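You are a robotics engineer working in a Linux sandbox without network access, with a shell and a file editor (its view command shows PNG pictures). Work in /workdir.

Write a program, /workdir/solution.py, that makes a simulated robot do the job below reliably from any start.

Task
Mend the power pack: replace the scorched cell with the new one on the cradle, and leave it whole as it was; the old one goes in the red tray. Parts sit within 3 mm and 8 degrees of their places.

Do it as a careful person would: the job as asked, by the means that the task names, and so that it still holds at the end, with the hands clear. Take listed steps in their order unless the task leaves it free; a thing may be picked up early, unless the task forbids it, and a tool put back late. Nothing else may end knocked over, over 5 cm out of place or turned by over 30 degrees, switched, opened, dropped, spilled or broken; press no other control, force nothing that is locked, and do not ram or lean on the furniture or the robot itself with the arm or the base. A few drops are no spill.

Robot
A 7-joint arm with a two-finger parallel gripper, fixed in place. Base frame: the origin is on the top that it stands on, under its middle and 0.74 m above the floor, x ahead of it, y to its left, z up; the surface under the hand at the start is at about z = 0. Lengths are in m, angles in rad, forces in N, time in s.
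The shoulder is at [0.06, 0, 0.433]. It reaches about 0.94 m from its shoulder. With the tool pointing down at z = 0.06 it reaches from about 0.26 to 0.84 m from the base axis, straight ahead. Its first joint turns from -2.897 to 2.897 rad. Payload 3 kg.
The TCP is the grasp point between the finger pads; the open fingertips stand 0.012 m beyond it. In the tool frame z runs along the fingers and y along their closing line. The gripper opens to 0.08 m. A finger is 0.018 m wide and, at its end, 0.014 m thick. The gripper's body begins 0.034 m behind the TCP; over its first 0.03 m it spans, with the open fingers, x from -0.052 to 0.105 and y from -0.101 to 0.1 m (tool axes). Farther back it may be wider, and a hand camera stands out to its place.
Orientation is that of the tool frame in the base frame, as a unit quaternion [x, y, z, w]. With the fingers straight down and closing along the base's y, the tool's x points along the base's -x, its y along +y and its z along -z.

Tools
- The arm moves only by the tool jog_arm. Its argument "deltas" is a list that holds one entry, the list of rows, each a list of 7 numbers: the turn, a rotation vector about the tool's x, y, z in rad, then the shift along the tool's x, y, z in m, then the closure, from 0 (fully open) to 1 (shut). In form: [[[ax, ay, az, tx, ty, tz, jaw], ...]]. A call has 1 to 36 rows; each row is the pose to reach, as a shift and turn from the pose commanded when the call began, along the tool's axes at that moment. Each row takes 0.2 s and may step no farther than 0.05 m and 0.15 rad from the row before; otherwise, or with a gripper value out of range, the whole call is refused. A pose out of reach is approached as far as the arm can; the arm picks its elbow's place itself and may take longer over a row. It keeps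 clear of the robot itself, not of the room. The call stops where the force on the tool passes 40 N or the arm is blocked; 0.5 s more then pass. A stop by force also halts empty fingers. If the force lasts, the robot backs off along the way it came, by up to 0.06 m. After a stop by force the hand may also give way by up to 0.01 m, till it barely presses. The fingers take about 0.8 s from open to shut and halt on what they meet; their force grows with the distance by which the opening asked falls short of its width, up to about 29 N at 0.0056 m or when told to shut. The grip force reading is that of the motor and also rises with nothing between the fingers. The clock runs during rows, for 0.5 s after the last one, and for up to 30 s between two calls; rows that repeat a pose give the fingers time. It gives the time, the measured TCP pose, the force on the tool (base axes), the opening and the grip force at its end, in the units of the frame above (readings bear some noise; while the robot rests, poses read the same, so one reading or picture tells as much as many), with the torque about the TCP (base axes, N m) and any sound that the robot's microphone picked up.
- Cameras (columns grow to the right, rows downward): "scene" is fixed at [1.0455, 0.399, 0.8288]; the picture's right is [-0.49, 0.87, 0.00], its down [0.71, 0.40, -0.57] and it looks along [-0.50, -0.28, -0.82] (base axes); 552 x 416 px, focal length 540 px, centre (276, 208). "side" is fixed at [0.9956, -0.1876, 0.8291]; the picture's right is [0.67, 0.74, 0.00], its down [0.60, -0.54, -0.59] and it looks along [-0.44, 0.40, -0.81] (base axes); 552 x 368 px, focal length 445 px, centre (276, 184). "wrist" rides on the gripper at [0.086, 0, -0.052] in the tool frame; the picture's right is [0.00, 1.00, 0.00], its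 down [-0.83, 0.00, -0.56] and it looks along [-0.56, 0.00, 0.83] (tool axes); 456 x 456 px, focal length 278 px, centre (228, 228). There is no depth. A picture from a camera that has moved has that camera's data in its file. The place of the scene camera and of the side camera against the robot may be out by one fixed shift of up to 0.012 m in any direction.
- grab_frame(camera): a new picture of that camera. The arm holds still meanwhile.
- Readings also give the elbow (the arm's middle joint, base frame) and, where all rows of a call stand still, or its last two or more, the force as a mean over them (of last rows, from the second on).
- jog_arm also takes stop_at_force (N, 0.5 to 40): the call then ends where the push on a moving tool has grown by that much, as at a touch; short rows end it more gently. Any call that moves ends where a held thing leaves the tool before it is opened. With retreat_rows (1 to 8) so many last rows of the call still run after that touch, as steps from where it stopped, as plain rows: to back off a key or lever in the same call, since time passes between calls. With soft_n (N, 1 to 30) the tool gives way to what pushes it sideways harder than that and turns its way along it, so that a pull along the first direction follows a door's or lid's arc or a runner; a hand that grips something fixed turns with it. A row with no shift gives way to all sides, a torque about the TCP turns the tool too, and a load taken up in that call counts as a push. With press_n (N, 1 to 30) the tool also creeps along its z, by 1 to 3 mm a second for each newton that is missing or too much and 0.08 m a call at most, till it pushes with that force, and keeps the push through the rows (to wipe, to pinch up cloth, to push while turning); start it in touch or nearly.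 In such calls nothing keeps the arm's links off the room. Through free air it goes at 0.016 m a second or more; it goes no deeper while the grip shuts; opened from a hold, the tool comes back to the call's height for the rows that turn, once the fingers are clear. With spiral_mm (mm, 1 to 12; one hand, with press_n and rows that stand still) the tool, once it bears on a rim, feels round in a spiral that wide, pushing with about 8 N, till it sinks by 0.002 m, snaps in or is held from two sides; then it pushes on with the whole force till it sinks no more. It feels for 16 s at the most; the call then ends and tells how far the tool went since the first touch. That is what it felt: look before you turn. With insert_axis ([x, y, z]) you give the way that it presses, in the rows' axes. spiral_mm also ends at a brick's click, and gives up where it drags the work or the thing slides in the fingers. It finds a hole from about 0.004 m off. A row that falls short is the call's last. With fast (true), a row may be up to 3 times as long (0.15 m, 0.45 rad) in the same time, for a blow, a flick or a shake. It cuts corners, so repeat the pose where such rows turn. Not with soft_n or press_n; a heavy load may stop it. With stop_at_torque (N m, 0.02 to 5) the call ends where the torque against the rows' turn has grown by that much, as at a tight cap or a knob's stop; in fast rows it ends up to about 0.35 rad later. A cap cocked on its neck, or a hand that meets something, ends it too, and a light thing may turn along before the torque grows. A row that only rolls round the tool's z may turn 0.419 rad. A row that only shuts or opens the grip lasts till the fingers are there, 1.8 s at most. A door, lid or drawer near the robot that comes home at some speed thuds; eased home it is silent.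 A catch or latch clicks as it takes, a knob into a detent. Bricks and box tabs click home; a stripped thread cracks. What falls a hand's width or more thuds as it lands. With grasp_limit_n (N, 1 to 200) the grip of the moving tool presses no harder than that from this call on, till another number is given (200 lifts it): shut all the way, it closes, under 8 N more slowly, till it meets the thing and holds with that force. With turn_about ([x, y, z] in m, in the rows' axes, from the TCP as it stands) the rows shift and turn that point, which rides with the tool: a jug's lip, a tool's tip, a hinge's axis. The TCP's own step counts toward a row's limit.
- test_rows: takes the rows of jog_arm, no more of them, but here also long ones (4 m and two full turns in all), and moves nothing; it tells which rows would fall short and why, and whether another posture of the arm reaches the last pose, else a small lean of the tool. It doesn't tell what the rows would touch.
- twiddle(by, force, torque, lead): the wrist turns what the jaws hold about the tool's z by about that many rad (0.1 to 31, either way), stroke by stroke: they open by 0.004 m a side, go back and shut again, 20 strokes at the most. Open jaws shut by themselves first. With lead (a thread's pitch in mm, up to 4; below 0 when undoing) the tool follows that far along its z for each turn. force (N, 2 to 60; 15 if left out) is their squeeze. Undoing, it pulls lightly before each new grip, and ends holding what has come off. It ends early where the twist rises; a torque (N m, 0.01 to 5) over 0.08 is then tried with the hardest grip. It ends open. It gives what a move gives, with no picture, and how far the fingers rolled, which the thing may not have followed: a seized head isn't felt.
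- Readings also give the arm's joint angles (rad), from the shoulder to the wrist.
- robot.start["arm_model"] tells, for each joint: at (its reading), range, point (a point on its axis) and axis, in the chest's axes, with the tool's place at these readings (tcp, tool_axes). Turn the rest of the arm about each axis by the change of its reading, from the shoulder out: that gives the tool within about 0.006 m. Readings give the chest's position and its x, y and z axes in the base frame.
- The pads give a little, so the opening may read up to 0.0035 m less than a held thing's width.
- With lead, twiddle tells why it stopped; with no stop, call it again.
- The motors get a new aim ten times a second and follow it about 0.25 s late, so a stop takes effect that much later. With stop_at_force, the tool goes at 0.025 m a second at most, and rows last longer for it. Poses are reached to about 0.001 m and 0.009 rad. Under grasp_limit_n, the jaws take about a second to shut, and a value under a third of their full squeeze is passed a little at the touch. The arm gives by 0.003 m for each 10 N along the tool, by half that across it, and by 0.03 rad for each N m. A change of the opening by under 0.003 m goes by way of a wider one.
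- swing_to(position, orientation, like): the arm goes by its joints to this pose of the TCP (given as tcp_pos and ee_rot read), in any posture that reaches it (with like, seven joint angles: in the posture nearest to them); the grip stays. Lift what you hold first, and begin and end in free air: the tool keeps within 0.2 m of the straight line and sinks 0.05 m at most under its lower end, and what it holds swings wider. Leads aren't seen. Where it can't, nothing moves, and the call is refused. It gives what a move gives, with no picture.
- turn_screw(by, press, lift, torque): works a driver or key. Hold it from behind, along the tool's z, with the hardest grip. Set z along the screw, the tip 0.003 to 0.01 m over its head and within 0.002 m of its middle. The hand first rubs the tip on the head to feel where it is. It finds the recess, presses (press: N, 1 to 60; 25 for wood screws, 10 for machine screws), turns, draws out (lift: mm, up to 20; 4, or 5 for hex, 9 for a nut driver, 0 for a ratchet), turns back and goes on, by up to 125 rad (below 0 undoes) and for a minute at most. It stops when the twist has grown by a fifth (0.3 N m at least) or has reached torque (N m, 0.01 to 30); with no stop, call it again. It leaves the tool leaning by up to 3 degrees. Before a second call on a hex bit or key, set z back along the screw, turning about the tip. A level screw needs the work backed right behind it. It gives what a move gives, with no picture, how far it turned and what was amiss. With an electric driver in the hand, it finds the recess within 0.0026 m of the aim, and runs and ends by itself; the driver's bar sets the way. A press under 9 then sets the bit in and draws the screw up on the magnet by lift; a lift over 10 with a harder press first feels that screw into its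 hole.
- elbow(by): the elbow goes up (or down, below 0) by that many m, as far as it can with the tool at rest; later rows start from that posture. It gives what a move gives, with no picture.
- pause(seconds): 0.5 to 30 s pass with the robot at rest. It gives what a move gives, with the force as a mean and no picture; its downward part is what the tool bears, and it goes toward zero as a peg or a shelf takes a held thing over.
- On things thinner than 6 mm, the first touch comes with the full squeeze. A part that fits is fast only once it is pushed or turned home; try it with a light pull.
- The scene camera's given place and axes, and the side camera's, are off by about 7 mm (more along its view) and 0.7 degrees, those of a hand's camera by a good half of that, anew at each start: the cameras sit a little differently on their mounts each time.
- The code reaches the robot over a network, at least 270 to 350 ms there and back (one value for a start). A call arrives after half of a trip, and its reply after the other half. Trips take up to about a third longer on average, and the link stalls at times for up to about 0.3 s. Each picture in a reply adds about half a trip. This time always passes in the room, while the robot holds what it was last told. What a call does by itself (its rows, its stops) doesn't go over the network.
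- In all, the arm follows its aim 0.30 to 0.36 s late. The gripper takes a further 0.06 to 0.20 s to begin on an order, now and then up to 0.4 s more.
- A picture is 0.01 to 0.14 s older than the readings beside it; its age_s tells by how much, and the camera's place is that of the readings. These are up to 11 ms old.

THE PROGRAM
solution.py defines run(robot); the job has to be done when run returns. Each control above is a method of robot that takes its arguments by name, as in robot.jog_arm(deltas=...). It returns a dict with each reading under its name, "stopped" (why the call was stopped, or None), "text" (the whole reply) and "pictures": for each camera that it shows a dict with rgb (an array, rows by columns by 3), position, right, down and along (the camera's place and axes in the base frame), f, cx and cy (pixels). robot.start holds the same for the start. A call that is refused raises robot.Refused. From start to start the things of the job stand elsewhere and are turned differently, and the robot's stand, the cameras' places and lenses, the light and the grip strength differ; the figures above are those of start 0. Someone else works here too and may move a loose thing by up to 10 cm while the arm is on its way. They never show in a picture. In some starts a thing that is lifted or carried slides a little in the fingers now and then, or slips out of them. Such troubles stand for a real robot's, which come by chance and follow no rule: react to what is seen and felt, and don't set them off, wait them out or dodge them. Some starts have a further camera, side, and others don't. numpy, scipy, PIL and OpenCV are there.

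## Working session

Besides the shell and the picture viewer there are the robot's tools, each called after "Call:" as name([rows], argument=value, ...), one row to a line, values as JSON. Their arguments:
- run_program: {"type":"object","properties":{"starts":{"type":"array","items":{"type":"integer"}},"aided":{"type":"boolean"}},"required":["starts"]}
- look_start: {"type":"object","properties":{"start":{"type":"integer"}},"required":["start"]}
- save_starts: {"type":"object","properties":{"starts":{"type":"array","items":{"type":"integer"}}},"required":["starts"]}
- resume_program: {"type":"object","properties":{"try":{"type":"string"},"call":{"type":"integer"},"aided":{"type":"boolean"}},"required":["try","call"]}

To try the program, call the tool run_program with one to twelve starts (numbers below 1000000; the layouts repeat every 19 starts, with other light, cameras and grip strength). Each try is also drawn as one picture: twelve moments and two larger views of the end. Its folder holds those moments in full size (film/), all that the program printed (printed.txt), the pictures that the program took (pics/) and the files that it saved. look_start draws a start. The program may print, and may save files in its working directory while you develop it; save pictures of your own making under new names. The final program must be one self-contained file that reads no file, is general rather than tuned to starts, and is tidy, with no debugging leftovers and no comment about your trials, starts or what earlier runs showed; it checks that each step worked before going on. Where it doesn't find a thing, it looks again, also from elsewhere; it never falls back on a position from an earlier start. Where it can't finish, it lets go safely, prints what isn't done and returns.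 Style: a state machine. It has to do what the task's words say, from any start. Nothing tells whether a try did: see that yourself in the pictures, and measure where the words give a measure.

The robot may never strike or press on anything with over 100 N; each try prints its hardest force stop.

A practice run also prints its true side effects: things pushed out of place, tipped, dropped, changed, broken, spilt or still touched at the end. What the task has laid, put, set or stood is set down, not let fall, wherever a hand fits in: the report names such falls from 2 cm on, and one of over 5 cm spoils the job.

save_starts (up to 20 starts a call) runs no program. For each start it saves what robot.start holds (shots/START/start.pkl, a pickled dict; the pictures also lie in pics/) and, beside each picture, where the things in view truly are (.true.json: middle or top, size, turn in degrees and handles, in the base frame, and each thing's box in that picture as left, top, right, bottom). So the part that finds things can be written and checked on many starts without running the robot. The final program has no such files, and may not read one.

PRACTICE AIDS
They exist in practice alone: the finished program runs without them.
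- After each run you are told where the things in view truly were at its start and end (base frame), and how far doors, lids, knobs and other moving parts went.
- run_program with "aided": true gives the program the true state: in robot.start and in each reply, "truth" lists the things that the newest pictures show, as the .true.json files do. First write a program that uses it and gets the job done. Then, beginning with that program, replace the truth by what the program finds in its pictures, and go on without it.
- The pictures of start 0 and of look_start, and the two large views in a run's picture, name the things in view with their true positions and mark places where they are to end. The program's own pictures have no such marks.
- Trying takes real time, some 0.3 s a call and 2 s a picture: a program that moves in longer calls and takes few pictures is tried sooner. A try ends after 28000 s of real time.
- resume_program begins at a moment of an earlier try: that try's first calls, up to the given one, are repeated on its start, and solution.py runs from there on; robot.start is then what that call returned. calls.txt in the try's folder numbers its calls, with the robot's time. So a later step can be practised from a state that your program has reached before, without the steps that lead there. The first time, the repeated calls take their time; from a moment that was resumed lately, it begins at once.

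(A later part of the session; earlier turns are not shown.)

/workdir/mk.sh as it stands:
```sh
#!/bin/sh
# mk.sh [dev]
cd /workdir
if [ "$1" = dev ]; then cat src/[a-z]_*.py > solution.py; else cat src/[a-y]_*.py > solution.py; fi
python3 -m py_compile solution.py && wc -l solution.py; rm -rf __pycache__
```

```bash
cd /workdir; sed -n 311,600p src/f_job.py
```

```text
        pack = self.bench.pack
        views = [self.look_from(pack @ pose(x, 0, 0.14) @ DOWN) for x in (0.08, -0.06)]
        top = lattice((-0.018, -0.003, 0.032), (0.018, 0.003, 0.032), 0.002)
        shares = sorted((share_of(views, 'purple', apply(pack @ pose(x), top)), x) for x in BAY_PLACES)
        if shares[0][0] > 0.7 * shares[1][0]:
            raise Trouble('no one cell stands out as scorched')
        self.old.seat = self.old.place = red_end_first(views, pack @ pose(shares[0][1], 0, 0.024))
        return self.next_step

    def read_polarity(self):
        """The new cell's red end goes to the red plus mark in the empty bay."""
        bay = self.old.seat
        view = self.look_from(self.bench.pack @ pose((inv(self.bench.pack) @ bay)[0, 3], 0, 0.1) @ DOWN)
        mark = lattice((0.015, -0.005, -0.0085), (0.024, 0.005, -0.0085), 0.001)
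        shares = [share_of([view], 'red', apply(way, mark)) for way in (bay, bay @ HALF_TURN)]
        self.new.seat = (bay @ HALF_TURN if shares[1] > shares[0] + 0.2 else bay) @ pose(0.0008)
        return self.next_step

    def locate(self):
        """Look at the part from just over its grip."""
        part, grip = self.part, self.choose_grip(self.part)
        if grip is None:
            return self.nudge
        view = self.look_over(part, grip.tool)
        fit = align([view], part.shape, part.place, (0.006, 0.006, 0, 0, 0, 0.05), self.blockers(part),
                    level(part.place @ inv(part.face)))
        if fit.support < FOUND:
            return self.search
        part.place = fit.pose
        return self.grasp

    def nudge(self):
        """Draw the part into the open, with the shut fingertips on its top."""
        arm, bench, part = self.arm, self.bench, self.part
        frame, top = level(part.place @ inv(part.face)), apply(part.place, part.shape.corners)[:, 2].max()
        touches = [at_height(frame, top + 0.012) @ pose(yaw=turn * math.pi / 2) @ DOWN for turn in range(4)]
        touches = [touch for touch in touches if arm.reaches(touch)]
        hand, body = hand_points(part.width + ROOM), apply(part.place, part.points())
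        for shift in sorted(lattice((-0.08, -0.08, 0), (0.08, 0.08, 0), 0.01), key=norm)[1:] if touches else ():
            grip = pose(*shift) @ at_height(frame, 0.016) @ DOWN
            way = (body + share * shift for share in np.linspace(0.2, 1, 5))
            if (slack(grip) > 0.02 and bench.depths([grip], hand, 0.008, [part]) < 0
                    and not any(bench.tops(points, -0.001, [part]).max() > top / 3 for points in way)):
                break
        else:
            raise Failure(f'the fingers can neither get round the {part.name} nor move it')
        touch = touches[bench.depths(touches, hand_points(0), 0.002, [part]).argmin()]
        arm.opening = 0.0
        self.go(touch)
        arm.feel(raised(touch, -0.008), 2)
        arm.follow(line(arm.aim, pose(*shift) @ arm.aim, 0.004), press_n=3)
        part.place = pose(*shift) @ part.place
        raise Trouble(f'the {part.name} lay too close to something')

    def grasp(self):
        arm, bench, part = self.arm, self.bench, self.part
        choice = self.choose_grip(part)
        if choice is None:
            return self.nudge
        _, part.face, arm.opening, grip = choice
        self.failed_grips.append(grip)
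        bench.admit(grip, arm.opening)
        self.go(grip)
        arm.settle(within_reach(at_height(grip, arm.aim[2, 3])), 0.0012)
        if arm.feel(grip, 6) and arm.tool[2, 3] > grip[2, 3] + 0.003:
            raise Trouble(f'the fingers met something over the {part.name}')
        arm.settle(grip, 0.001, 2)
        arm.set_fingers(0.0)
        if abs(arm.width - part.width) > 0.002:
            raise Trouble(f'the fingers did not close on the {part.name}')
        part.held = squared(inv(arm.tool) @ part.place @ inv(part.face)) @ part.face
        part.at, self.failed_grips = None, []
        return self.lift

    def lift(self):
        arm, part = self.arm, self.part
        top = self.bench.cleared(arm.aim, arm.width, part)
        if part.kind.snaps and arm.follow(line(arm.aim, raised(arm.aim, 0.006), 0.003)):
            raise Trouble(f'the {part.name} does not come off')
        arm.travel(line(arm.aim, top, 0.02))
        self.check_hold()
        return self.carry

    def carry(self):
        """Take the part to just over its goal; or to the table, if it has to be gripped afresh for that."""
        part = self.part
        if self.goal == 'seat':
            tool = part.seat @ inv(part.held)
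            if (tool[2, 2] > -math.cos(0.17) or abs(part.held[1, 1]) < 0.9
                    or part.is_cell and abs(part.held[0, 3]) > 0.012 or not self.arm.reaches(tool)):
                self.goal = 'aside'
                raise Trouble(f'the {part.name} needs a better grip')
        self.target = (part.seat if self.goal == 'seat' else
                       self.table_spot(part) if self.goal == 'aside' else self.tray_spot(part))
        tool = self.target @ inv(part.held)
        self.bench.admit(tool, part.width + ROOM)
        self.go(tool)
        return self.insert if self.goal == 'seat' else self.set_down

    def set_down(self):
        """Lower the part until the table or the tray bears it."""
        arm, part = self.arm, self.part
        view = self.check_hold()
        floor = apply(at_height(level(self.target), 0.004), lattice((-0.035, -0.03, 0), (0.035, 0.03, 0), 0.005))
        if self.goal == 'tray' and share_of([view], 'red', floor) < 0.5:
            return self.seek_tray
        tool = self.target @ inv(part.held)
        if not arm.feel(raised(tool, 0.005), 3):
            arm.feel(raised(tool, -0.012), 3, 0.002)
        if arm.tool[2, 3] > tool[2, 3] + 0.008:
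            arm.rise(0.02)
            if self.goal == 'tray':
                return self.seek_tray
            self.bench.things.append(Thing('obstacle', part.shape, self.target))
            raise Trouble(f'something lies under the {part.name}')
        self.let_go()
        if part.is_bar and self.target[2, 2] < 0.5:
            part.place = at_height(part.place, self.target[2, 3])
            return self.tip
        if self.goal == 'tray' or part.is_cell or self.target[2, 2] < 0.999:
            part.leads = [part.place]
        else:
            part.place, part.face = at_height(level(part.place), self.target[2, 3]), UPRIGHT
        part.at = 'aside'
        return self.next_step

    def tip(self):
        """Roll a bar that has fallen over on to its next face."""
        arm, part = self.arm, self.part
        way, tipped = part.tipping(part.place)
        arm.opening = part.kind.width + ROOM
        self.go(way[0])
        arm.feel(raised(way[0], 0.004), 6)
        arm.settle(raised(way[0], 0.004), 0.0005)
        arm.feel(raised(way[0], -0.002), 3, 0.001)
        depth = np.clip(way[0][2, 3] - arm.tool[2, 3] + 0.001, 0, 0.0025)
        arm.follow([raised(tool, -depth) for tool in way], stop_at_force=15)
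        part.place, part.leads = tipped, [tipped]
        raise Trouble(f'the {part.name} had fallen over')

    def seek_tray(self):
        """The tray has been moved: find it again."""
        self.find_tray(self.look_round(self.tray.place, 0.32), self.tray.place)
        raise Trouble('the tray was not under the hand')

    def insert(self):
        """Lower the part into its seat, squaring it up at each stage."""
        arm, part, retainer = self.arm, self.part, self.retainer
        view, aside = self.check_hold(), 0.0
        if part in self.clips:      # its legs have to pass the retainer, wherever that lies
            fit = align([view], retainer.shape, retainer.place, (0.002, 0.003, 0.002, 0.3, 0, 0.01),
                        self.blockers(retainer))
            top = inv(part.seat) @ fit.pose @ pose(z=0.004)
            aside = top[1, 3] - top[0, 3] * top[1, 0] / top[0, 0]
            if fit.support < FOUND or abs(aside) > 0.003 or tilt(top) > 0.2:
                retainer.at, retainer.leads, self.goal = None, [retainer.place], 'aside'
                raise Trouble('the retainer has shifted')
        tool, start = part.seat @ inv(part.held), arm.aim[2, 3]
        arm.sounds = ''
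        for height in part.kind.stages:
            stage = part.seat @ pose(0, aside * (height > 0.01), height) @ inv(part.held)
            if arm.feel(stage, 4):
                break
            arm.settle(stage, 0.0005)
        else:
            arm.feel(raised(tool, -0.004), 8)
        if 'snap' in arm.sounds if part.kind.snaps else arm.tool[2, 3] < tool[2, 3] + 0.004:
            self.let_go()
            return self.verify
        arm.travel(line(arm.aim, at_height(tool, start + 0.004), 0.02))
        self.misses += 1
        if self.misses % 3 == 0:
            self.goal = 'aside'
        raise Trouble(f'the {part.name} did not go in')

    def verify(self):
        """See that the part lies in its seat."""
        part = self.part
        view = self.look_over(part, at_height(level(self.arm.aim), part.seat[2, 3] + part.kind.rise) @ DOWN)
        fit = align([view], part.shape, part.seat, (0.003, 0.003, 0.002, 0, 0.01, 0.02), self.blockers(part))
        if fit.support < FOUND or apart(part.shape, fit.pose, part.seat) > 0.006:
            raise Trouble(f'the {part.name} is not in its seat')
        part.place, part.at, self.misses = at_height(level(fit.pose), part.seat[2, 3]), 'seat', 0
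        if part is self.board:
            part.place = None
        if part in (self.board, self.retainer):
            self.board.seat = self.retainer.place @ POCKET
            self.check_board([view])
        return self.next_step

    def recover(self):
        """Go on with the part if it is still held; if not, back away and look for it."""
        arm, part = self.arm, self.part
        if part is None:
            return self.survey
        if self.load():
            if abs(arm.width - part.width) < 0.003:
                return self.lift
            part.place, part.held = arm.tool @ part.held, None
        elif part.place is not None and not part.leads:
            part.leads = [part.place @ inv(part.face)]
        if arm.width > 0.004:
            arm.set_fingers(min(max(arm.width + 0.008, arm.opening), FULL_OPENING))
        arm.rise(0.04)
        if part.place is None or part.seat is None:
            return self.next_step
        return self.identify if part.leads else self.search

    def search(self):
        """Look round the part's last known place for what may be it, from higher up each time."""
        bench, part = self.bench, self.part
        self.searches += 1
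        if self.searches > 4:
            raise Failure(f'the {part.name} is nowhere to be seen')
        height = 0.18 + 0.06 * self.searches
        last = at_height(level(part.place @ inv(part.face)), -part.shape.low[2])
        part.place, part.face, part.at = last, UPRIGHT, None
        views = self.look_round(last, height)
        ground = Ground(last, height + part.shape.high[0], 0.003)
        free = (bench.tops(ground.points, 0.004, [part]) == 0) & bench.ground.lookup(bench.bare, ground.points)
        unknown, spots = ~self.in_twin(part, ground.points + (0, 0, 0.02)), []
        for inside in (ground.covered(views) * free.reshape(ground.shape),
                       ground.evidence(views, part.kind.material, 0.02) * unknown.reshape(ground.shape)):
            spots += ground.rectangles(inside, 1 - inside, 2 * part.shape.high[:2], 0.01, 3)
        for score, spot in sorted(spots, key=lambda spot: -spot[0]):
            if score > 0.1 and all(norm((spot - lead)[:2, 3]) > 0.015 for lead in part.leads):
                part.leads.append(spot)
        part.leads.append(last)
        return self.identify

    def identify(self):
        """Look closely at the likeliest lead, and try the part there in each way that it can lie."""
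        bench, part = self.bench, self.part
        lead = level(part.leads[0])
        views = self.look_round(lead, 0.15 + 0.6 * part.shape.high[0])
        part.leads.pop(0)
        turns = np.arange(0, 360, 30 if part in self.clips else 180)
        shape, fits = BARE_RETAINER if part is self.retainer else part.shape, []
        for face, turn in itertools.product(part.kind.faces, np.radians(turns)):
            frame = at_height(lead @ pose(yaw=turn), -part.extent(face)[0][2])
            frame = raised(frame, min(np.median(bench.tops(apply(frame @ face, part.points()), 0, [part])), 0.04))
            spread = (0.02, 0.015, 0.01, 0 if part.is_cell else 0.2, 0.15, 0.3)
            fit = align(views, shape, frame @ face, spread, self.blockers(part), frame)
            if not self.in_twin(part, fit.pose[None, :3, 3])[0]:
                fits.append((fit, face))
        fit, face = max(fits, key=lambda entry: entry[0].support, default=(Fit(lead, 0, None), UPRIGHT))
        if fit.support < RECOGNISED:
            return self.identify if part.leads else self.search
        frame, resting = fit.pose @ inv(face), -part.extent(face)[0][2]
        if part.is_cell:
            frame = level(frame) @ pose(pitch=-math.asin(frame[2, 0]))
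        elif fit.pose[:3, 0] @ part.place[:3, 0] < 0:       # its ends look alike: take the smaller turn
            frame, face = frame @ HALF_TURN, HALF_TURN @ face @ HALF_TURN
        if apart(part.shape, frame, at_height(level(frame), resting)) < 0.004:
            frame = at_height(level(frame), resting)
        part.place, part.face, part.leads, self.searches = frame @ face, face, [], 0
        if part is self.retainer:
            self.check_board(views)
        if part is self.old and self.in_tray(part.place):
            part.at = 'tray'
        return self.next_step

    def finish(self):
        self.arm.rise(0.06)
        print('The pack is mended.')

    def give_up(self):
        """Set down what is held, back away, and say what is left to do."""
        arm, self.goal = self.arm, 'aside'
        mishaps = (Trouble, Failure, self.robot.Refused)
        with contextlib.suppress(*mishaps):
            if self.load():
                self.lift()()
        with contextlib.suppress(*mishaps):
            if self.load():
                arm.feel(at_height(arm.aim, 0.01), 3)
            arm.set_fingers(min(arm.width + ROOM, FULL_OPENING))
            arm.rise(0.08)
        left = [f'the {part.name} is not in its {goal}' for part, goal in self.plan if part.at != goal]
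        print(f'Not done: {"; ".join(left) or "the pack is untouched"}.')


def run(robot):
    Job(robot).run()
```

```bash
cd /workdir; cat src/z_hook.py; cat lg.sh; cat dev/ed.py; cat dev/core.py; ls dev runs | head -150
```

```text
# ---- DEV HOOK
import pickle as _pickle, time as _time, traceback as _tb
_L = dict(truth=[], t=0, n=0, calls=0, log=[], job=None, state='')
_T0 = _time.time()
_out = open('log.txt', 'w'); _print = print; _notes = []
def print(*a):
    t = ' '.join(map(str, a)); _out.write(t + '\n'); _out.flush()
    if t.startswith(('Setback', 'Stopping', 'Not done', 'The pack', 'END', 'Traceback', 'NOTE')): _print(f"{_L['t']:.0f} {t}"[:1500])
def _mm(v, n=1): return ' '.join(f'{x*1000:.{n}f}' for x in v)
_NAMES = {'cover': 'battery cover', 'clip': 'steel clip', 'retainer': 'cell retainer', 'scorched cell': 'scorched cell', 'new cell': 'cell', 'board': 'circuit board'}
def _true(name, near):
    c = [t for t in _L['truth'] if 'centre' in t and (t['name'] == _NAMES.get(name, name) or name == 'board' and 'board' in t['name'] and 'clip' not in t['name'])]
    return min(c, key=lambda t: norm(np.array(t['centre']) - near[:3, 3])) if c else None
def _off():
    a = _L['job'].arm
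    return np.mean(a.offsets, 0)
def _cmp(name, place):
    t = _true(name, place)
    if t is None: return ''
    T = pose(*np.array(t['centre']) + _off(), yaw=math.radians(t['yaw']))
    d = inv(level(place)) @ T
    return f"true-est[{_mm(d[:3,3])} yaw {math.degrees(wrap(heading(d))):.1f} tilt {t['tilt']}]"
def _pk(place):
    j = _L['job']
    if j.bench is None: return ''
    v = vector(inv(j.bench.pack) @ place)
    return f'({_mm(v[:3])} | {_mm(v[3:], 0)})'
class _Robot:
    def __init__(s, r): s.r = r; s.start = r.start; s.Refused = r.Refused
    def __getattr__(s, k):
        f = getattr(s.r, k)
        def call(**kw):
            if _time.time() - _T0 > 1500 or _L['calls'] > 650: raise RuntimeError('dev limit')
            o = f(**kw); _L['calls'] += k != 'test_rows'
            if 'truth' in o: _L['truth'] = o['truth']
            _L['t'] = o.get('time', _L['t'])
            if k in ('jog_arm', 'swing_to') and (max(abs(o['joint angles'][2]), abs(o['joint angles'][4])) > 1.1 or k == 'swing_to'): print('      q', k, np.round(o['joint angles'], 2).tolist(), 'elbow', np.round(o['elbow'], 2).tolist())
            if k == 'test_rows': print('      test_rows short', o.get('would fall short'))
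            if k == 'grab_frame':
                _L['n'] += 1
                j = _L['job']
                _L['log'].append(dict(n=_L['n'], call=_L['calls'], state=_L['state'], part=j.part and j.part.name, truth=o.get('truth'), width=j.arm.width, camera=kw['camera'], tcp=j.arm.reading))
            if o.get('stopped') and 'changed by as much' not in o['stopped']: print(f"      STOP call {_L['calls']} t {_L['t']}: {o['stopped'][:100]} w {o['width']}")
            if k == 'jog_arm' and 'short' in o['text']: print('      SHORT', _pk(_L['job'].arm.aim), o['tcp_pos'], np.round(o['joint angles'], 2).tolist(), o['text'][:250].replace('\n', ' '))
            if o.get('heard'): print('      heard', o['heard'])
            return o
        return call
_align = align
def align(views, shape, guess, spread, blockers=(), axes=None):
    t0 = _time.process_time(); f = _align(views, shape, guess, spread, blockers, axes); j = _L['job']
    name = 'retainer' if shape in (RETAINER, BARE_RETAINER) else j.part.name if j.part else 'cover'
    if _L['state'] != 'identify' or f.support > 0.6:
        print(f"      fit#{_L['n']} {f.support:.2f} moved[{_mm(vector(inv(guess) @ f.pose))}] {_pk(f.pose)} {_cmp(name, f.pose)}" + (f' mount {_mm(vector(j.arm.camera.mount @ f.mount))}' if len(spread) > 6 else ''))
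    return f
def _wrap_state(name):
    f = getattr(Job, name)
    def g(self):
        _L['state'] = name
        if name not in ('next_step',): print(f"{_L['t']:6.1f} c{_L['calls']} {name} {self.part.name if self.part else ''} {self.goal or ''}")
        if name == 'search': print('      last', _pk(self.part.place))
        sr = self.searches; r = f(self)
        if name == 'search': print('      leads', *map(_pk, self.part.leads))
        if name == 'identify' and sr and r.__name__ == 'next_step':
            t = _true(self.part.name, self.part.place)
            if t: print('NOTE', self.part.name, 'lies', _pk(pose(*t['centre'], yaw=math.radians(t['yaw']))), 'tilt', t['tilt'], t['foot_top_z'], '->', r.__name__, _cmp(self.part.name, self.part.place))
        if name == 'take_stock':
            print('      side', self.bench.side, 'cell', _pk(self.new.place), _cmp('new cell', self.new.place), 'tray', _pk(self.tray.place))
        if name == 'grasp' and self.part.held is not None: print('      held', _mm(vector(DOWN @ self.part.held)), 'w', self.arm.width)
        return r
    g.__name__ = name
    setattr(Job, name, g)
_src = [n for n in vars(Job) if callable(getattr(Job, n))]
for _n in _src[_src.index('survey'):]:
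    if getattr(Job, _n).__code__.co_argcount == 1 : _wrap_state(_n)
_feel = Arm.feel
def _feel2(self, goal, force, *a):
    r = _feel(self, goal, force, *a)
    if r: print(f"      touch {force} at {_mm((inv(level(goal)) @ self.tool)[:3, 3])} from goal")
    return r
Arm.feel = _feel2
import os as _os, re as _re
_START = int(_re.search(r'start(\d+)', _os.getcwd()).group(1))
class _P(_pickle.Pickler):
    def persistent_id(self, o): return _CONST.get(id(o))
class _U(_pickle.Unpickler):
    def persistent_load(self, k): return _BYNAME[k]
def _consts():
    d = {k: v for k, v in globals().items() if k.isupper() and isinstance(v, (Shape, np.ndarray))}
    d.update({'K' + k: v for k, v in KINDS.items()}); return d
_BYNAME = _consts(); _CONST = {id(v): k for k, v in _BYNAME.items()}
def _flat(o, seen):
    if id(o) in _CONST: return ('C', _CONST[id(o)])
    if isinstance(o, (Job, Arm, Bench, Thing, Camera, Ground)):
        if id(o) not in seen:
            seen[id(o)] = None
            seen[id(o)] = (type(o).__name__, {k: _flat(v, seen) for k, v in vars(o).items() if k not in ('robot', 'first_view', 'overview')})
        return ('O', id(o))
    if isinstance(o, (list, tuple)): return ('L' if isinstance(o, list) else 'T', [_flat(v, seen) for v in o])
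    return ('V', o)
def _save(j, name):
    seen = {}; top = _flat(j, seen); _pickle.dump((top, seen), open(name, 'wb'))
def _load(name, r):
    top, seen = _pickle.load(open(name, 'rb')); objs = {k: object.__new__(globals()[v[0]]) for k, v in seen.items()}
    def un(t):
        k, v = t
        return _BYNAME[v] if k == 'C' else objs[v] if k == 'O' else v if k == 'V' else [un(x) for x in v] if k == 'L' else tuple(un(x) for x in v)
    for k, (_, d) in seen.items(): vars(objs[k]).update({a: un(b) for a, b in d.items()})
    j = un(top); j.robot = j.arm.robot = r; return j
def run(robot):
    r = _Robot(robot); _L['truth'] = robot.start.get('truth', [])
    j = Job.__new__(Job); _L['job'] = j; j.__init__(r)
    try:
        exec(open('/workdir/dev/inject.py').read(), globals())
        _main(j, r)
    except Exception: print(_tb.format_exc())
    print('END t', _L['t'], 'calls', _L['calls'], 'pics', _L['n'], 'setbacks', j.setbacks)
    _pickle.dump(dict(log=_L['log'], pack=j.bench and j.bench.pack, mount=j.arm.camera.mount, offset=_off(), tall=j.bench and j.bench.tall, bare=j.bench and j.bench.bare, frame=j.bench and j.bench.ground.frame), open('log.pkl', 'wb'))
#!/bin/sh
# lg.sh run t0 t1
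awk -v a=$2 -v b=$3 '/^ *[0-9]+\.[0-9] c[0-9]+/{t=$1} t>=a&&t<=b' /workdir/runs/$1/log.txt | grep -v "^ *heard" | cut -c1-200
A,B,C,D,E,F,H=['/workdir/src/'+n for n in 'a_head.py b_models.py c_vision.py d_arm.py e_bench.py f_job.py z_hook.py'.split()]
def sub(path, old, new):
    s = open(path).read()
    assert s.count(old) == 1, (s.count(old), path, old)
    open(path, 'w').write(s.replace(old, new))
def between(path, first, last, new):
    """replace from the start of `first` up to (not including) `last`"""
    s = open(path).read(); i = s.index(first); j = s.index(last, i + 1)
    open(path, 'w').write(s[:i] + new + s[j:])
import glob,os,pickle,time,json
for _f in sorted(glob.glob('/workdir/src/[a-y]_*.py')): exec(compile(open(_f).read(),_f,'exec'))
from maps import truth
def tpose(t): return pose(*t['centre'],yaw=math.radians(t['yaw']))
def mm(v,n=1): return np.round(np.asarray(v,float)*1000,n).tolist()
def draw(view,items,blockers=(),scale=1,g=0.7,fingers=False):
    im=view.rgb if hasattr(view,'rgb') else np.repeat(view.contrast[...,:1],3,2)
    im=cv2.resize((255*(np.clip(im,0,255)/255.)**g).astype('u1')[:,:,::-1].copy(),None,fx=scale,fy=scale,interpolation=cv2.INTER_CUBIC)
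    for k,(sh,pl) in enumerate(items):
        e=visible_edges(view,sh,pl,blockers)
        for u in view.project(apply(pl,e['point'])): cv2.circle(im,tuple(int(x) for x in np.round((u+.5)*scale-.5)),1,[(0,255,0),(0,0,255),(255,0,255),(255,255,0)][k%4],-1)
    if fingers:
        for b in finger_boxes(view.opening):
            c=np.array(list(itertools.product(*zip(b.low,b.high)))); h=cv2.convexHull((view.project(apply(view.tool,c))*scale).astype('i4')); cv2.polylines(im,[h],True,(0,255,255),1)
    return im
def sheet(ims,cols,out='a',scale=1):
    H=max(i.shape[0] for i in ims);W=max(i.shape[1] for i in ims)
    ims=[cv2.copyMakeBorder(i,0,H-i.shape[0],0,W-i.shape[1],0) for i in ims]
    while len(ims)%cols: ims.append(ims[0]*0)
    im=np.vstack([np.hstack(ims[i:i+cols]) for i in range(0,len(ims),cols)])
    cv2.imwrite(f'/workdir/pics/{out}.png',cv2.resize(im,None,fx=scale,fy=scale,interpolation=cv2.INTER_AREA))
def mk(pic,cam,opening=None,**k):
    v=View(pic,cam,opening,**k); v.rgb=pic['rgb']; return v
def load_run(name,most=120):
    """views of a dev run, with truth"""
    d=f'/workdir/runs/{name}'; L=pickle.load(open(d+'/log.pkl','rb')); cam=Camera(); cam.mount=L['mount']
    fs=sorted(glob.glob(d+'/pics/*_wrist.png'),key=lambda f:int(os.path.basename(f).split('_')[0]))[1:]
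    L['log']=[e for e in L['log'] if e['camera']=='wrist'][:most]
    for e,f in zip(L['log'],fs): e['file']=f
    L['cam']=cam; view_of(L,L['log'][0],True)
    return L
def view_of(L,e,relearn=False):
    j={k:(np.array(v) if isinstance(v,list) else v) for k,v in json.load(open(e['file'][:-3]+'json')).items()}; j['rgb']=cv2.imread(e['file'])[:,:,::-1].copy()
    return mk(j,L['cam'],e['width'],relearn=relearn)
dev:
cal0.npy
cal0b.npy
clr.py
col0.py
col1.py
col2.py
core.py
e1.py
e10.py
e11.py
e2.py
e3.py
e4.py
e5.py
e6.py
e7.py
e8.py
e9.py
ed.py
geo0.py
geo1.py
geo2.py
geo3.py
geo4.py
inj_base.py
inject.py
lib0.py
maps.py
mont.py
src_v1
src_v2
t1.py
t10.py
t11.py
t2.py
t3.py
t4.py
t5.py
t6.py
t7.py
t8.py
t9.py
track.py
x1.py
x2.py

runs:
002_start1
003_start0
004_start0
005_start0
006_start0
007_start0
008_start10
009_start4
009_start6
011_start0
011_start1
011_start3
011_start4
011_start7
011_start8
012_start4
013_start0
013_start4
014_start2
015_start0
016_start0
017_start0
017_start1
017_start10
017_start13
017_start14
017_start15
017_start2
017_start3
017_start5
017_start9
018_start0
019_start0
019_start11
019_start12
019_start15
019_start16
019_start17
019_start18
019_start2
019_start3
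019_start5
020_start5
021_start12
022_start0
022_start15
022_start18
022_start23
022_start25
022_start26
022_start27
022_start28
022_start29
022_start3
022_start32
022_start5
023_start18
023_start25
023_start32
023_start38
023_start39
023_start40
023_start41
023_start42
023_start43
023_start44
023_start45
023_start46
024_start18
024_start39
024_start43
024_start45
024_start46
024_start47
024_start48
024_start49
025_start45
026_start48
027_start48
028_start48
029_start48
030_start48
031_start48
032_start48
```

```bash
cd /workdir; cp dev/inject.py dev/inj_tip.py; echo "exec(open('/workdir/dev/inj_base.py').read(), globals())" > dev/inject.py; ./mk.sh dev; cp -r src dev/src_v3
```

```text
1566 solution.py
```

Call:
run_program(starts=[50,51,52,53,54,55,56,57,58,59,60,61], aided=true)

```text
start 50: the program ran to its end; ended at 545 s after 273 calls; force stops 0; side effects: none; picture: runs/033_start50/film.png
truly, at the start (base frame, m): cell middle [0.461, 0.341, 0.009], turned -66.0 degrees; battery cover middle [0.47, 0.166, 0.032], turned -135.0 degrees; scrap top [0.679, 0.375, 0.004], turned -135.0 degrees
truly, at the end (base frame, m): cell middle [0.495, 0.191, 0.024], turned -135.0 degrees; battery cover middle [0.47, 0.166, 0.032], turned -135.0 degrees; scorched cell middle [0.683, 0.378, 0.013], turned -149.0 degrees; scrap top [0.679, 0.375, 0.004], turned -135.0 degrees; cradle middle [0.262, -0.021, 0.008], turned -135.0 degrees; leaflet middle [0.628, -0.045, 0.133], turned -136.0 degrees; red tray middle [0.679, 0.375, 0.011], turned -135.0 degrees
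114 Setback: the part left the fingers.
186 NOTE clip lies (88.5 -53.8 11.0 | 0 0 -104) tilt 0 [0.0, 0.023] -> next_step true-est[0.4 0.4 -0.5 yaw 0.2 tilt 0]
332 Setback: the new cell is not in the fingers.
333 Setback: the part left the fingers.
544 The pack is mended.
544 END t 544.4 calls 270 pics 72 setbacks 3

start 51: the program ran to its end; ended at 406 s after 230 calls; force stops 0; side effects: none; picture: runs/033_start51/film.png
truly, at the start (base frame, m): cell middle [0.139, 0.496, 0.009], turned -12.0 degrees; battery cover middle [0.329, 0.378, 0.032], turned -135.0 degrees; scrap top [0.538, 0.587, 0.004], turned -135.0 degrees; leaflet middle [0.465, 0.193, 0.133], turned -152.0 degrees; tape measure middle [0.325, -0.155, 0.033], turned -160.0 degrees
truly, at the end (base frame, m): cell middle [0.354, 0.403, 0.024], turned -135.0 degrees; battery cover middle [0.329, 0.378, 0.032], turned -135.0 degrees; scorched cell middle [0.545, 0.592, 0.013], turned -129.0 degrees; scrap top [0.538, 0.587, 0.004], turned -135.0 degrees; leaflet middle [0.465, 0.193, 0.133], turned -152.0 degrees; cradle middle [0.12, 0.191, 0.008], turned -135.0 degrees; red tray middle [0.538, 0.587, 0.011], turned -135.0 degrees
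302 Setback: the clip did not go in.
318 Setback: the clip did not go in.
406 The pack is mended.
406 END t 406.2 calls 229 pics 57 setbacks 2

start 52: the program ran to its end; ended at 77 s after 52 calls; force stops 0; side effects: none; picture: runs/033_start52/film.png
truly, at the start (base frame, m): cell middle [0.279, 0.386, 0.009], turned 97.0 degrees; battery cover middle [0.165, 0.5, 0.032], turned -90.0 degrees; scrap top [0.165, 0.795, 0.004], turned -90.0 degrees; cradle middle [0.15, 0.22, 0.008], turned -90.0 degrees
truly, at the end (base frame, m): cell middle [0.279, 0.386, 0.009], turned 97.0 degrees; battery cover middle [0.165, 0.5, 0.032], turned -90.0 degrees; scrap top [0.165, 0.795, 0.004], turned -90.0 degrees
4 Setback: the arm did not get through.
7 Setback: the arm did not get through.
10 Setback: the arm did not get through.
13 Setback: the arm did not get through.
16 Setback: the arm did not get through.
18 Setback: the arm did not get through.
21 Setback: the arm did not get through.
24 Setback: the arm did not get through.
27 Setback: the arm did not get through.
30 Setback: the arm did not get through.
33 Setback: the arm did not get through.
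36 Setback: the arm did not get through.
39 Setback: the arm did not get through.
42 Setback: the arm did not get through.
44 Setback: the arm did not get through.
47 Setback: the arm did not get through.
50 Setback: the arm did not get through.
53 Setback: the arm did not get through.
56 Setback: the arm did not get through.
59 Setback: the arm did not get through.
61 Setback: the arm did not get through.
64 Setback: the arm did not get through.
67 Setback: the arm did not get through.
70 Setback: the arm did not get through.
73 Setback: the arm did not get through.
76 Not done: the pack is untouched.
76 END t 76.4 calls 52 pics 0 setbacks 25

start 53: the program ran to its end; ended at 400 s after 230 calls; force stops 0; side effects: none; picture: runs/033_start53/film.png
truly, at the start (base frame, m): cell middle [0.233, 0.142, 0.009], turned -29.0 degrees; battery cover middle [0.47, 0.166, 0.032], turned -135.0 degrees; scrap top [0.679, 0.375, 0.004], turned -135.0 degrees
truly, at the end (base frame, m): cell middle [0.495, 0.191, 0.024], turned -135.0 degrees; battery cover middle [0.47, 0.166, 0.032], turned -135.0 degrees; scorched cell middle [0.684, 0.377, 0.013], turned -149.0 degrees; scrap top [0.679, 0.375, 0.004], turned -135.0 degrees; cradle middle [0.262, -0.021, 0.008], turned -135.0 degrees; leaflet middle [0.587, -0.075, 0.133], turned -147.0 degrees; red tray middle [0.679, 0.375, 0.011], turned -135.0 degrees
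215 Setback: the new cell needs a better grip.
400 The pack is mended.
400 END t 399.9 calls 218 pics 60 setbacks 1

start 54: the program ran to its end; ended at 641 s after 376 calls; force stops 0; side effects: none; picture: runs/033_start54/film.png
truly, at the start (base frame, m): cell middle [0.149, 0.494, 0.009], turned -71.0 degrees; battery cover middle [0.258, 0.378, 0.032], turned -135.0 degrees; scrap top [0.467, 0.587, 0.004], turned -135.0 degrees; leaflet middle [0.351, 0.16, 0.133], turned -122.0 degrees
truly, at the end (base frame, m): cell middle [0.283, 0.403, 0.024], turned -135.0 degrees; battery cover middle [0.258, 0.378, 0.032], turned -135.0 degrees; scorched cell middle [0.475, 0.591, 0.013], turned -125.0 degrees; scrap top [0.467, 0.587, 0.004], turned -135.0 degrees; leaflet middle [0.351, 0.16, 0.133], turned -122.0 degrees; cradle middle [0.05, 0.191, 0.008], turned -135.0 degrees; red tray middle [0.467, 0.587, 0.011], turned -135.0 degrees
289 Setback: the clip needs a better grip.
317 Setback: the clip needs a better grip.
344 Setback: the clip needs a better grip.
372 Setback: the clip needs a better grip.
399 Setback: the clip needs a better grip.
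427 Setback: the clip needs a better grip.
455 Setback: the clip needs a better grip.
484 Setback: the clip needs a better grip.
512 Setback: the clip needs a better grip.
640 The pack is mended.
640 END t 640.5 calls 363 pics 89 setbacks 9

start 55: the program ran to its end; ended at 456 s after 257 calls; force stops 0; side effects: none; picture: runs/033_start55/film.png
truly, at the start (base frame, m): cell middle [0.402, -0.011, 0.009], turned 39.0 degrees; battery cover middle [0.47, 0.166, 0.032], turned -135.0 degrees; scrap top [0.679, 0.375, 0.004], turned -135.0 degrees; leaflet middle [0.613, -0.108, 0.133], turned -119.0 degrees; red tray middle [0.679, 0.375, 0.011], turned -135.0 degrees; cradle middle [0.262, -0.021, 0.008], turned -135.0 degrees
truly, at the end (base frame, m): cell middle [0.495, 0.191, 0.024], turned -135.0 degrees; battery cover middle [0.47, 0.166, 0.032], turned -135.0 degrees; scorched cell middle [0.685, 0.377, 0.013], turned -149.0 degrees; scrap top [0.679, 0.375, 0.004], turned -135.0 degrees; cradle middle [0.262, -0.021, 0.008], turned -135.0 degrees; leaflet middle [0.613, -0.108, 0.133], turned -119.0 degrees; red tray middle [0.679, 0.375, 0.011], turned -135.0 degrees
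231 Setback: the new cell needs a better grip.
362 Setback: the clip did not go in.
456 The pack is mended.
456 END t 455.5 calls 257 pics 62 setbacks 2

start 56: the program ran to its end; ended at 411 s after 214 calls; force stops 0; side effects: none; picture: runs/033_start56/film.png
truly, at the start (base frame, m): cell middle [0.331, 0.295, 0.009], turned 42.0 degrees; battery cover middle [0.435, 0.272, 0.032], turned -135.0 degrees; scrap top [0.644, 0.481, 0.004], turned -135.0 degrees
truly, at the end (base frame, m): cell middle [0.46, 0.297, 0.024], turned -135.0 degrees; battery cover middle [0.435, 0.272, 0.032], turned -135.0 degrees; scorched cell middle [0.651, 0.48, 0.013], turned -141.0 degrees; scrap top [0.644, 0.481, 0.004], turned -135.0 degrees; cradle middle [0.226, 0.085, 0.008], turned -135.0 degrees; leaflet middle [0.709, 0.143, 0.133], turned -140.0 degrees; red tray middle [0.644, 0.481, 0.011], turned -135.0 degrees
166 Setback: the scorched cell is not in the fingers.
167 Setback: the part left the fingers.
411 The pack is mended.
411 END t 411.2 calls 213 pics 58 setbacks 2

start 57: the program ran to its end; ended at 450 s after 244 calls; force stops 0; side effects: none; picture: runs/033_start57/film.png
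truly, at the start (base frame, m): cell middle [0.318, -0.06, 0.009], turned 108.0 degrees; battery cover middle [0.5, 0.135, 0.032], turned 180.0 degrees; scrap top [0.795, 0.135, 0.004], turned 180.0 degrees; cradle middle [0.22, 0.15, 0.008], turned 180.0 degrees
truly, at the end (base frame, m): cell middle [0.535, 0.135, 0.024], turned 180.0 degrees; battery cover middle [0.5, 0.135, 0.032], turned 180.0 degrees; scorched cell middle [0.8, 0.132, 0.013], turned -170.0 degrees; scrap top [0.795, 0.135, 0.004], turned 180.0 degrees; cradle middle [0.22, 0.15, 0.008], turned 180.0 degrees; leaflet middle [0.583, -0.181, 0.133], turned 174.0 degrees; red tray middle [0.795, 0.135, 0.011], turned 180.0 degrees
245 Setback: the new cell needs a better grip.
450 The pack is mended.
450 END t 450.3 calls 242 pics 60 setbacks 1

start 58: the program ran to its end; ended at 377 s after 213 calls; force stops 0; side effects: none; picture: runs/033_start58/film.png
truly, at the start (base frame, m): cell middle [0.294, -0.036, 0.009], turned 114.0 degrees; battery cover middle [0.5, 0.135, 0.032], turned 180.0 degrees; scrap top [0.795, 0.135, 0.004], turned 180.0 degrees; cradle middle [0.22, 0.15, 0.008], turned 180.0 degrees; leaflet middle [0.595, -0.168, 0.133], turned -167.0 degrees; red tray middle [0.795, 0.135, 0.011], turned 180.0 degrees
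truly, at the end (base frame, m): cell middle [0.535, 0.135, 0.024], turned 180.0 degrees; battery cover middle [0.5, 0.135, 0.032], turned -180.0 degrees; scorched cell middle [0.799, 0.138, 0.013], turned -169.0 degrees; scrap top [0.795, 0.135, 0.004], turned -180.0 degrees; cradle middle [0.22, 0.15, 0.008], turned 180.0 degrees; leaflet middle [0.595, -0.168, 0.133], turned -167.0 degrees; red tray middle [0.795, 0.135, 0.011], turned -180.0 degrees
377 The pack is mended.
377 END t 376.9 calls 211 pics 53 setbacks 0

start 59: the program ran to its end; ended at 365 s after 261 calls; force stops 0; side effects: none; picture: runs/033_start59/film.png
truly, at the start (base frame, m): cell middle [0.235, 0.039, 0.009], turned 73.0 degrees; battery cover middle [0.435, 0.131, 0.032], turned -135.0 degrees; scrap top [0.644, 0.339, 0.004], turned -135.0 degrees; leaflet middle [0.686, -0.019, 0.133], turned -125.0 degrees; cradle middle [0.226, -0.057, 0.008], turned -135.0 degrees
truly, at the end (base frame, m): cell middle [0.51, 0.206, 0.024], turned -135.0 degrees; cell middle [0.347, 0.135, 0.018], turned 85.0 degrees; cell middle [0.41, 0.106, 0.024], turned -135.0 degrees; cell middle [0.36, 0.055, 0.024], turned -135.0 degrees; cell retainer middle [0.385, 0.195, 0.006], turned -135.0 degrees; protection board middle [0.385, 0.195, 0.014], turned -135.0 degrees; steel clip middle [0.371, 0.265, 0.011], turned -135.0 degrees; steel clip middle [0.3, 0.194, 0.011], turned -135.0 degrees; battery cover middle [0.294, 0.3, 0.017], turned -135.0 degrees; scorched cell middle [0.651, 0.344, 0.013], turned -150.0 degrees; scrap top [0.644, 0.339, 0.004], turned -135.0 degrees; cradle middle [0.226, -0.057, 0.008], turned -135.0 degrees; red tray middle [0.644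, 0.339, 0.011], turned -135.0 degrees; leaflet middle [0.686, -0.019, 0.133], turned -125.0 degrees
238 Setback: the new cell needs a better grip.
245 Setback: it found no way there; nothing moved.
247 Setback: the arm did not get through.
248 Setback: the arm did not get through.
250 Setback: the arm did not get through.
254 Setback: it found no way there; nothing moved.
258 Setback: it found no way there; nothing moved.
263 Setback: it found no way there; nothing moved.
268 Setback: it found no way there; nothing moved.
272 Setback: it found no way there; nothing moved.
277 Setback: it found no way there; nothing moved.
282 Setback: it found no way there; nothing moved.
286 Setback: it found no way there; nothing moved.
291 Setback: it found no way there; nothing moved.
296 Setback: it found no way there; nothing moved.
300 Setback: it found no way there; nothing moved.
307 Setback: it found no way there; nothing moved.
312 Setback: it found no way there; nothing moved.
316 Setback: it found no way there; nothing moved.
321 Setback: it found no way there; nothing moved.
326 Setback: it found no way there; nothing moved.
330 Setback: it found no way there; nothing moved.
335 Setback: it found no way there; nothing moved.
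340 Setback: it found no way there; nothing moved.
344 Setback: it found no way there; nothing moved.
365 Not done: the new cell is not in its seat; the retainer is not in its seat; the clip is not in its seat; the clip is not in its seat; the cover is not in its seat.
365 END t 364.6 calls 216 pics 57 setbacks 25

start 60: the program ran to its end; ended at 434 s after 235 calls; force stops 0; side effects: none; picture: runs/033_start60/film.png
truly, at the start (base frame, m): cell middle [0.251, 0.265, 0.009], turned 140.0 degrees; battery cover middle [0.506, 0.202, 0.032], turned -135.0 degrees; scrap top [0.714, 0.41, 0.004], turned -135.0 degrees; tape measure middle [0.502, -0.332, 0.033], turned -160.0 degrees; leaflet middle [0.688, 0.018, 0.133], turned -134.0 degrees; cradle middle [0.297, 0.014, 0.008], turned -135.0 degrees
truly, at the end (base frame, m): cell middle [0.53, 0.227, 0.024], turned -135.0 degrees; battery cover middle [0.506, 0.202, 0.032], turned -135.0 degrees; scorched cell middle [0.71, 0.403, 0.013], turned -148.0 degrees; scrap top [0.714, 0.41, 0.004], turned -135.0 degrees; cradle middle [0.297, 0.014, 0.008], turned -135.0 degrees; leaflet middle [0.688, 0.018, 0.133], turned -134.0 degrees; red tray middle [0.714, 0.41, 0.011], turned -135.0 degrees
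354 NOTE clip lies (-141.3 -104.3 11.0 | 0 0 -505) tilt 0 [0.0, 0.023] -> next_step true-est[0.2 -0.1 -0.4 yaw -0.0 tilt 0]
434 The pack is mended.
434 END t 434.3 calls 232 pics 63 setbacks 0

start 61: the program ran to its end; ended at 413 s after 223 calls; force stops 0; side effects: none; picture: runs/033_start61/film.png
truly, at the start (base frame, m): cell middle [0.42, 0.375, 0.009], turned -8.0 degrees; battery cover middle [0.47, 0.166, 0.032], turned -135.0 degrees; scrap top [0.679, 0.375, 0.004], turned -135.0 degrees; leaflet middle [0.679, -0.049, 0.133], turned -128.0 degrees; tape measure middle [0.467, -0.368, 0.033], turned -160.0 degrees; cradle middle [0.262, -0.021, 0.008], turned -135.0 degrees
truly, at the end (base frame, m): cell middle [0.495, 0.191, 0.024], turned -135.0 degrees; battery cover middle [0.47, 0.166, 0.032], turned -135.0 degrees; scorched cell middle [0.687, 0.38, 0.013], turned -149.0 degrees; scrap top [0.679, 0.375, 0.004], turned -135.0 degrees; cradle middle [0.262, -0.021, 0.008], turned -135.0 degrees; leaflet middle [0.679, -0.049, 0.133], turned -128.0 degrees; red tray middle [0.679, 0.375, 0.011], turned -135.0 degrees
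413 The pack is mended.
413 END t 412.8 calls 223 pics 53 setbacks 0
```

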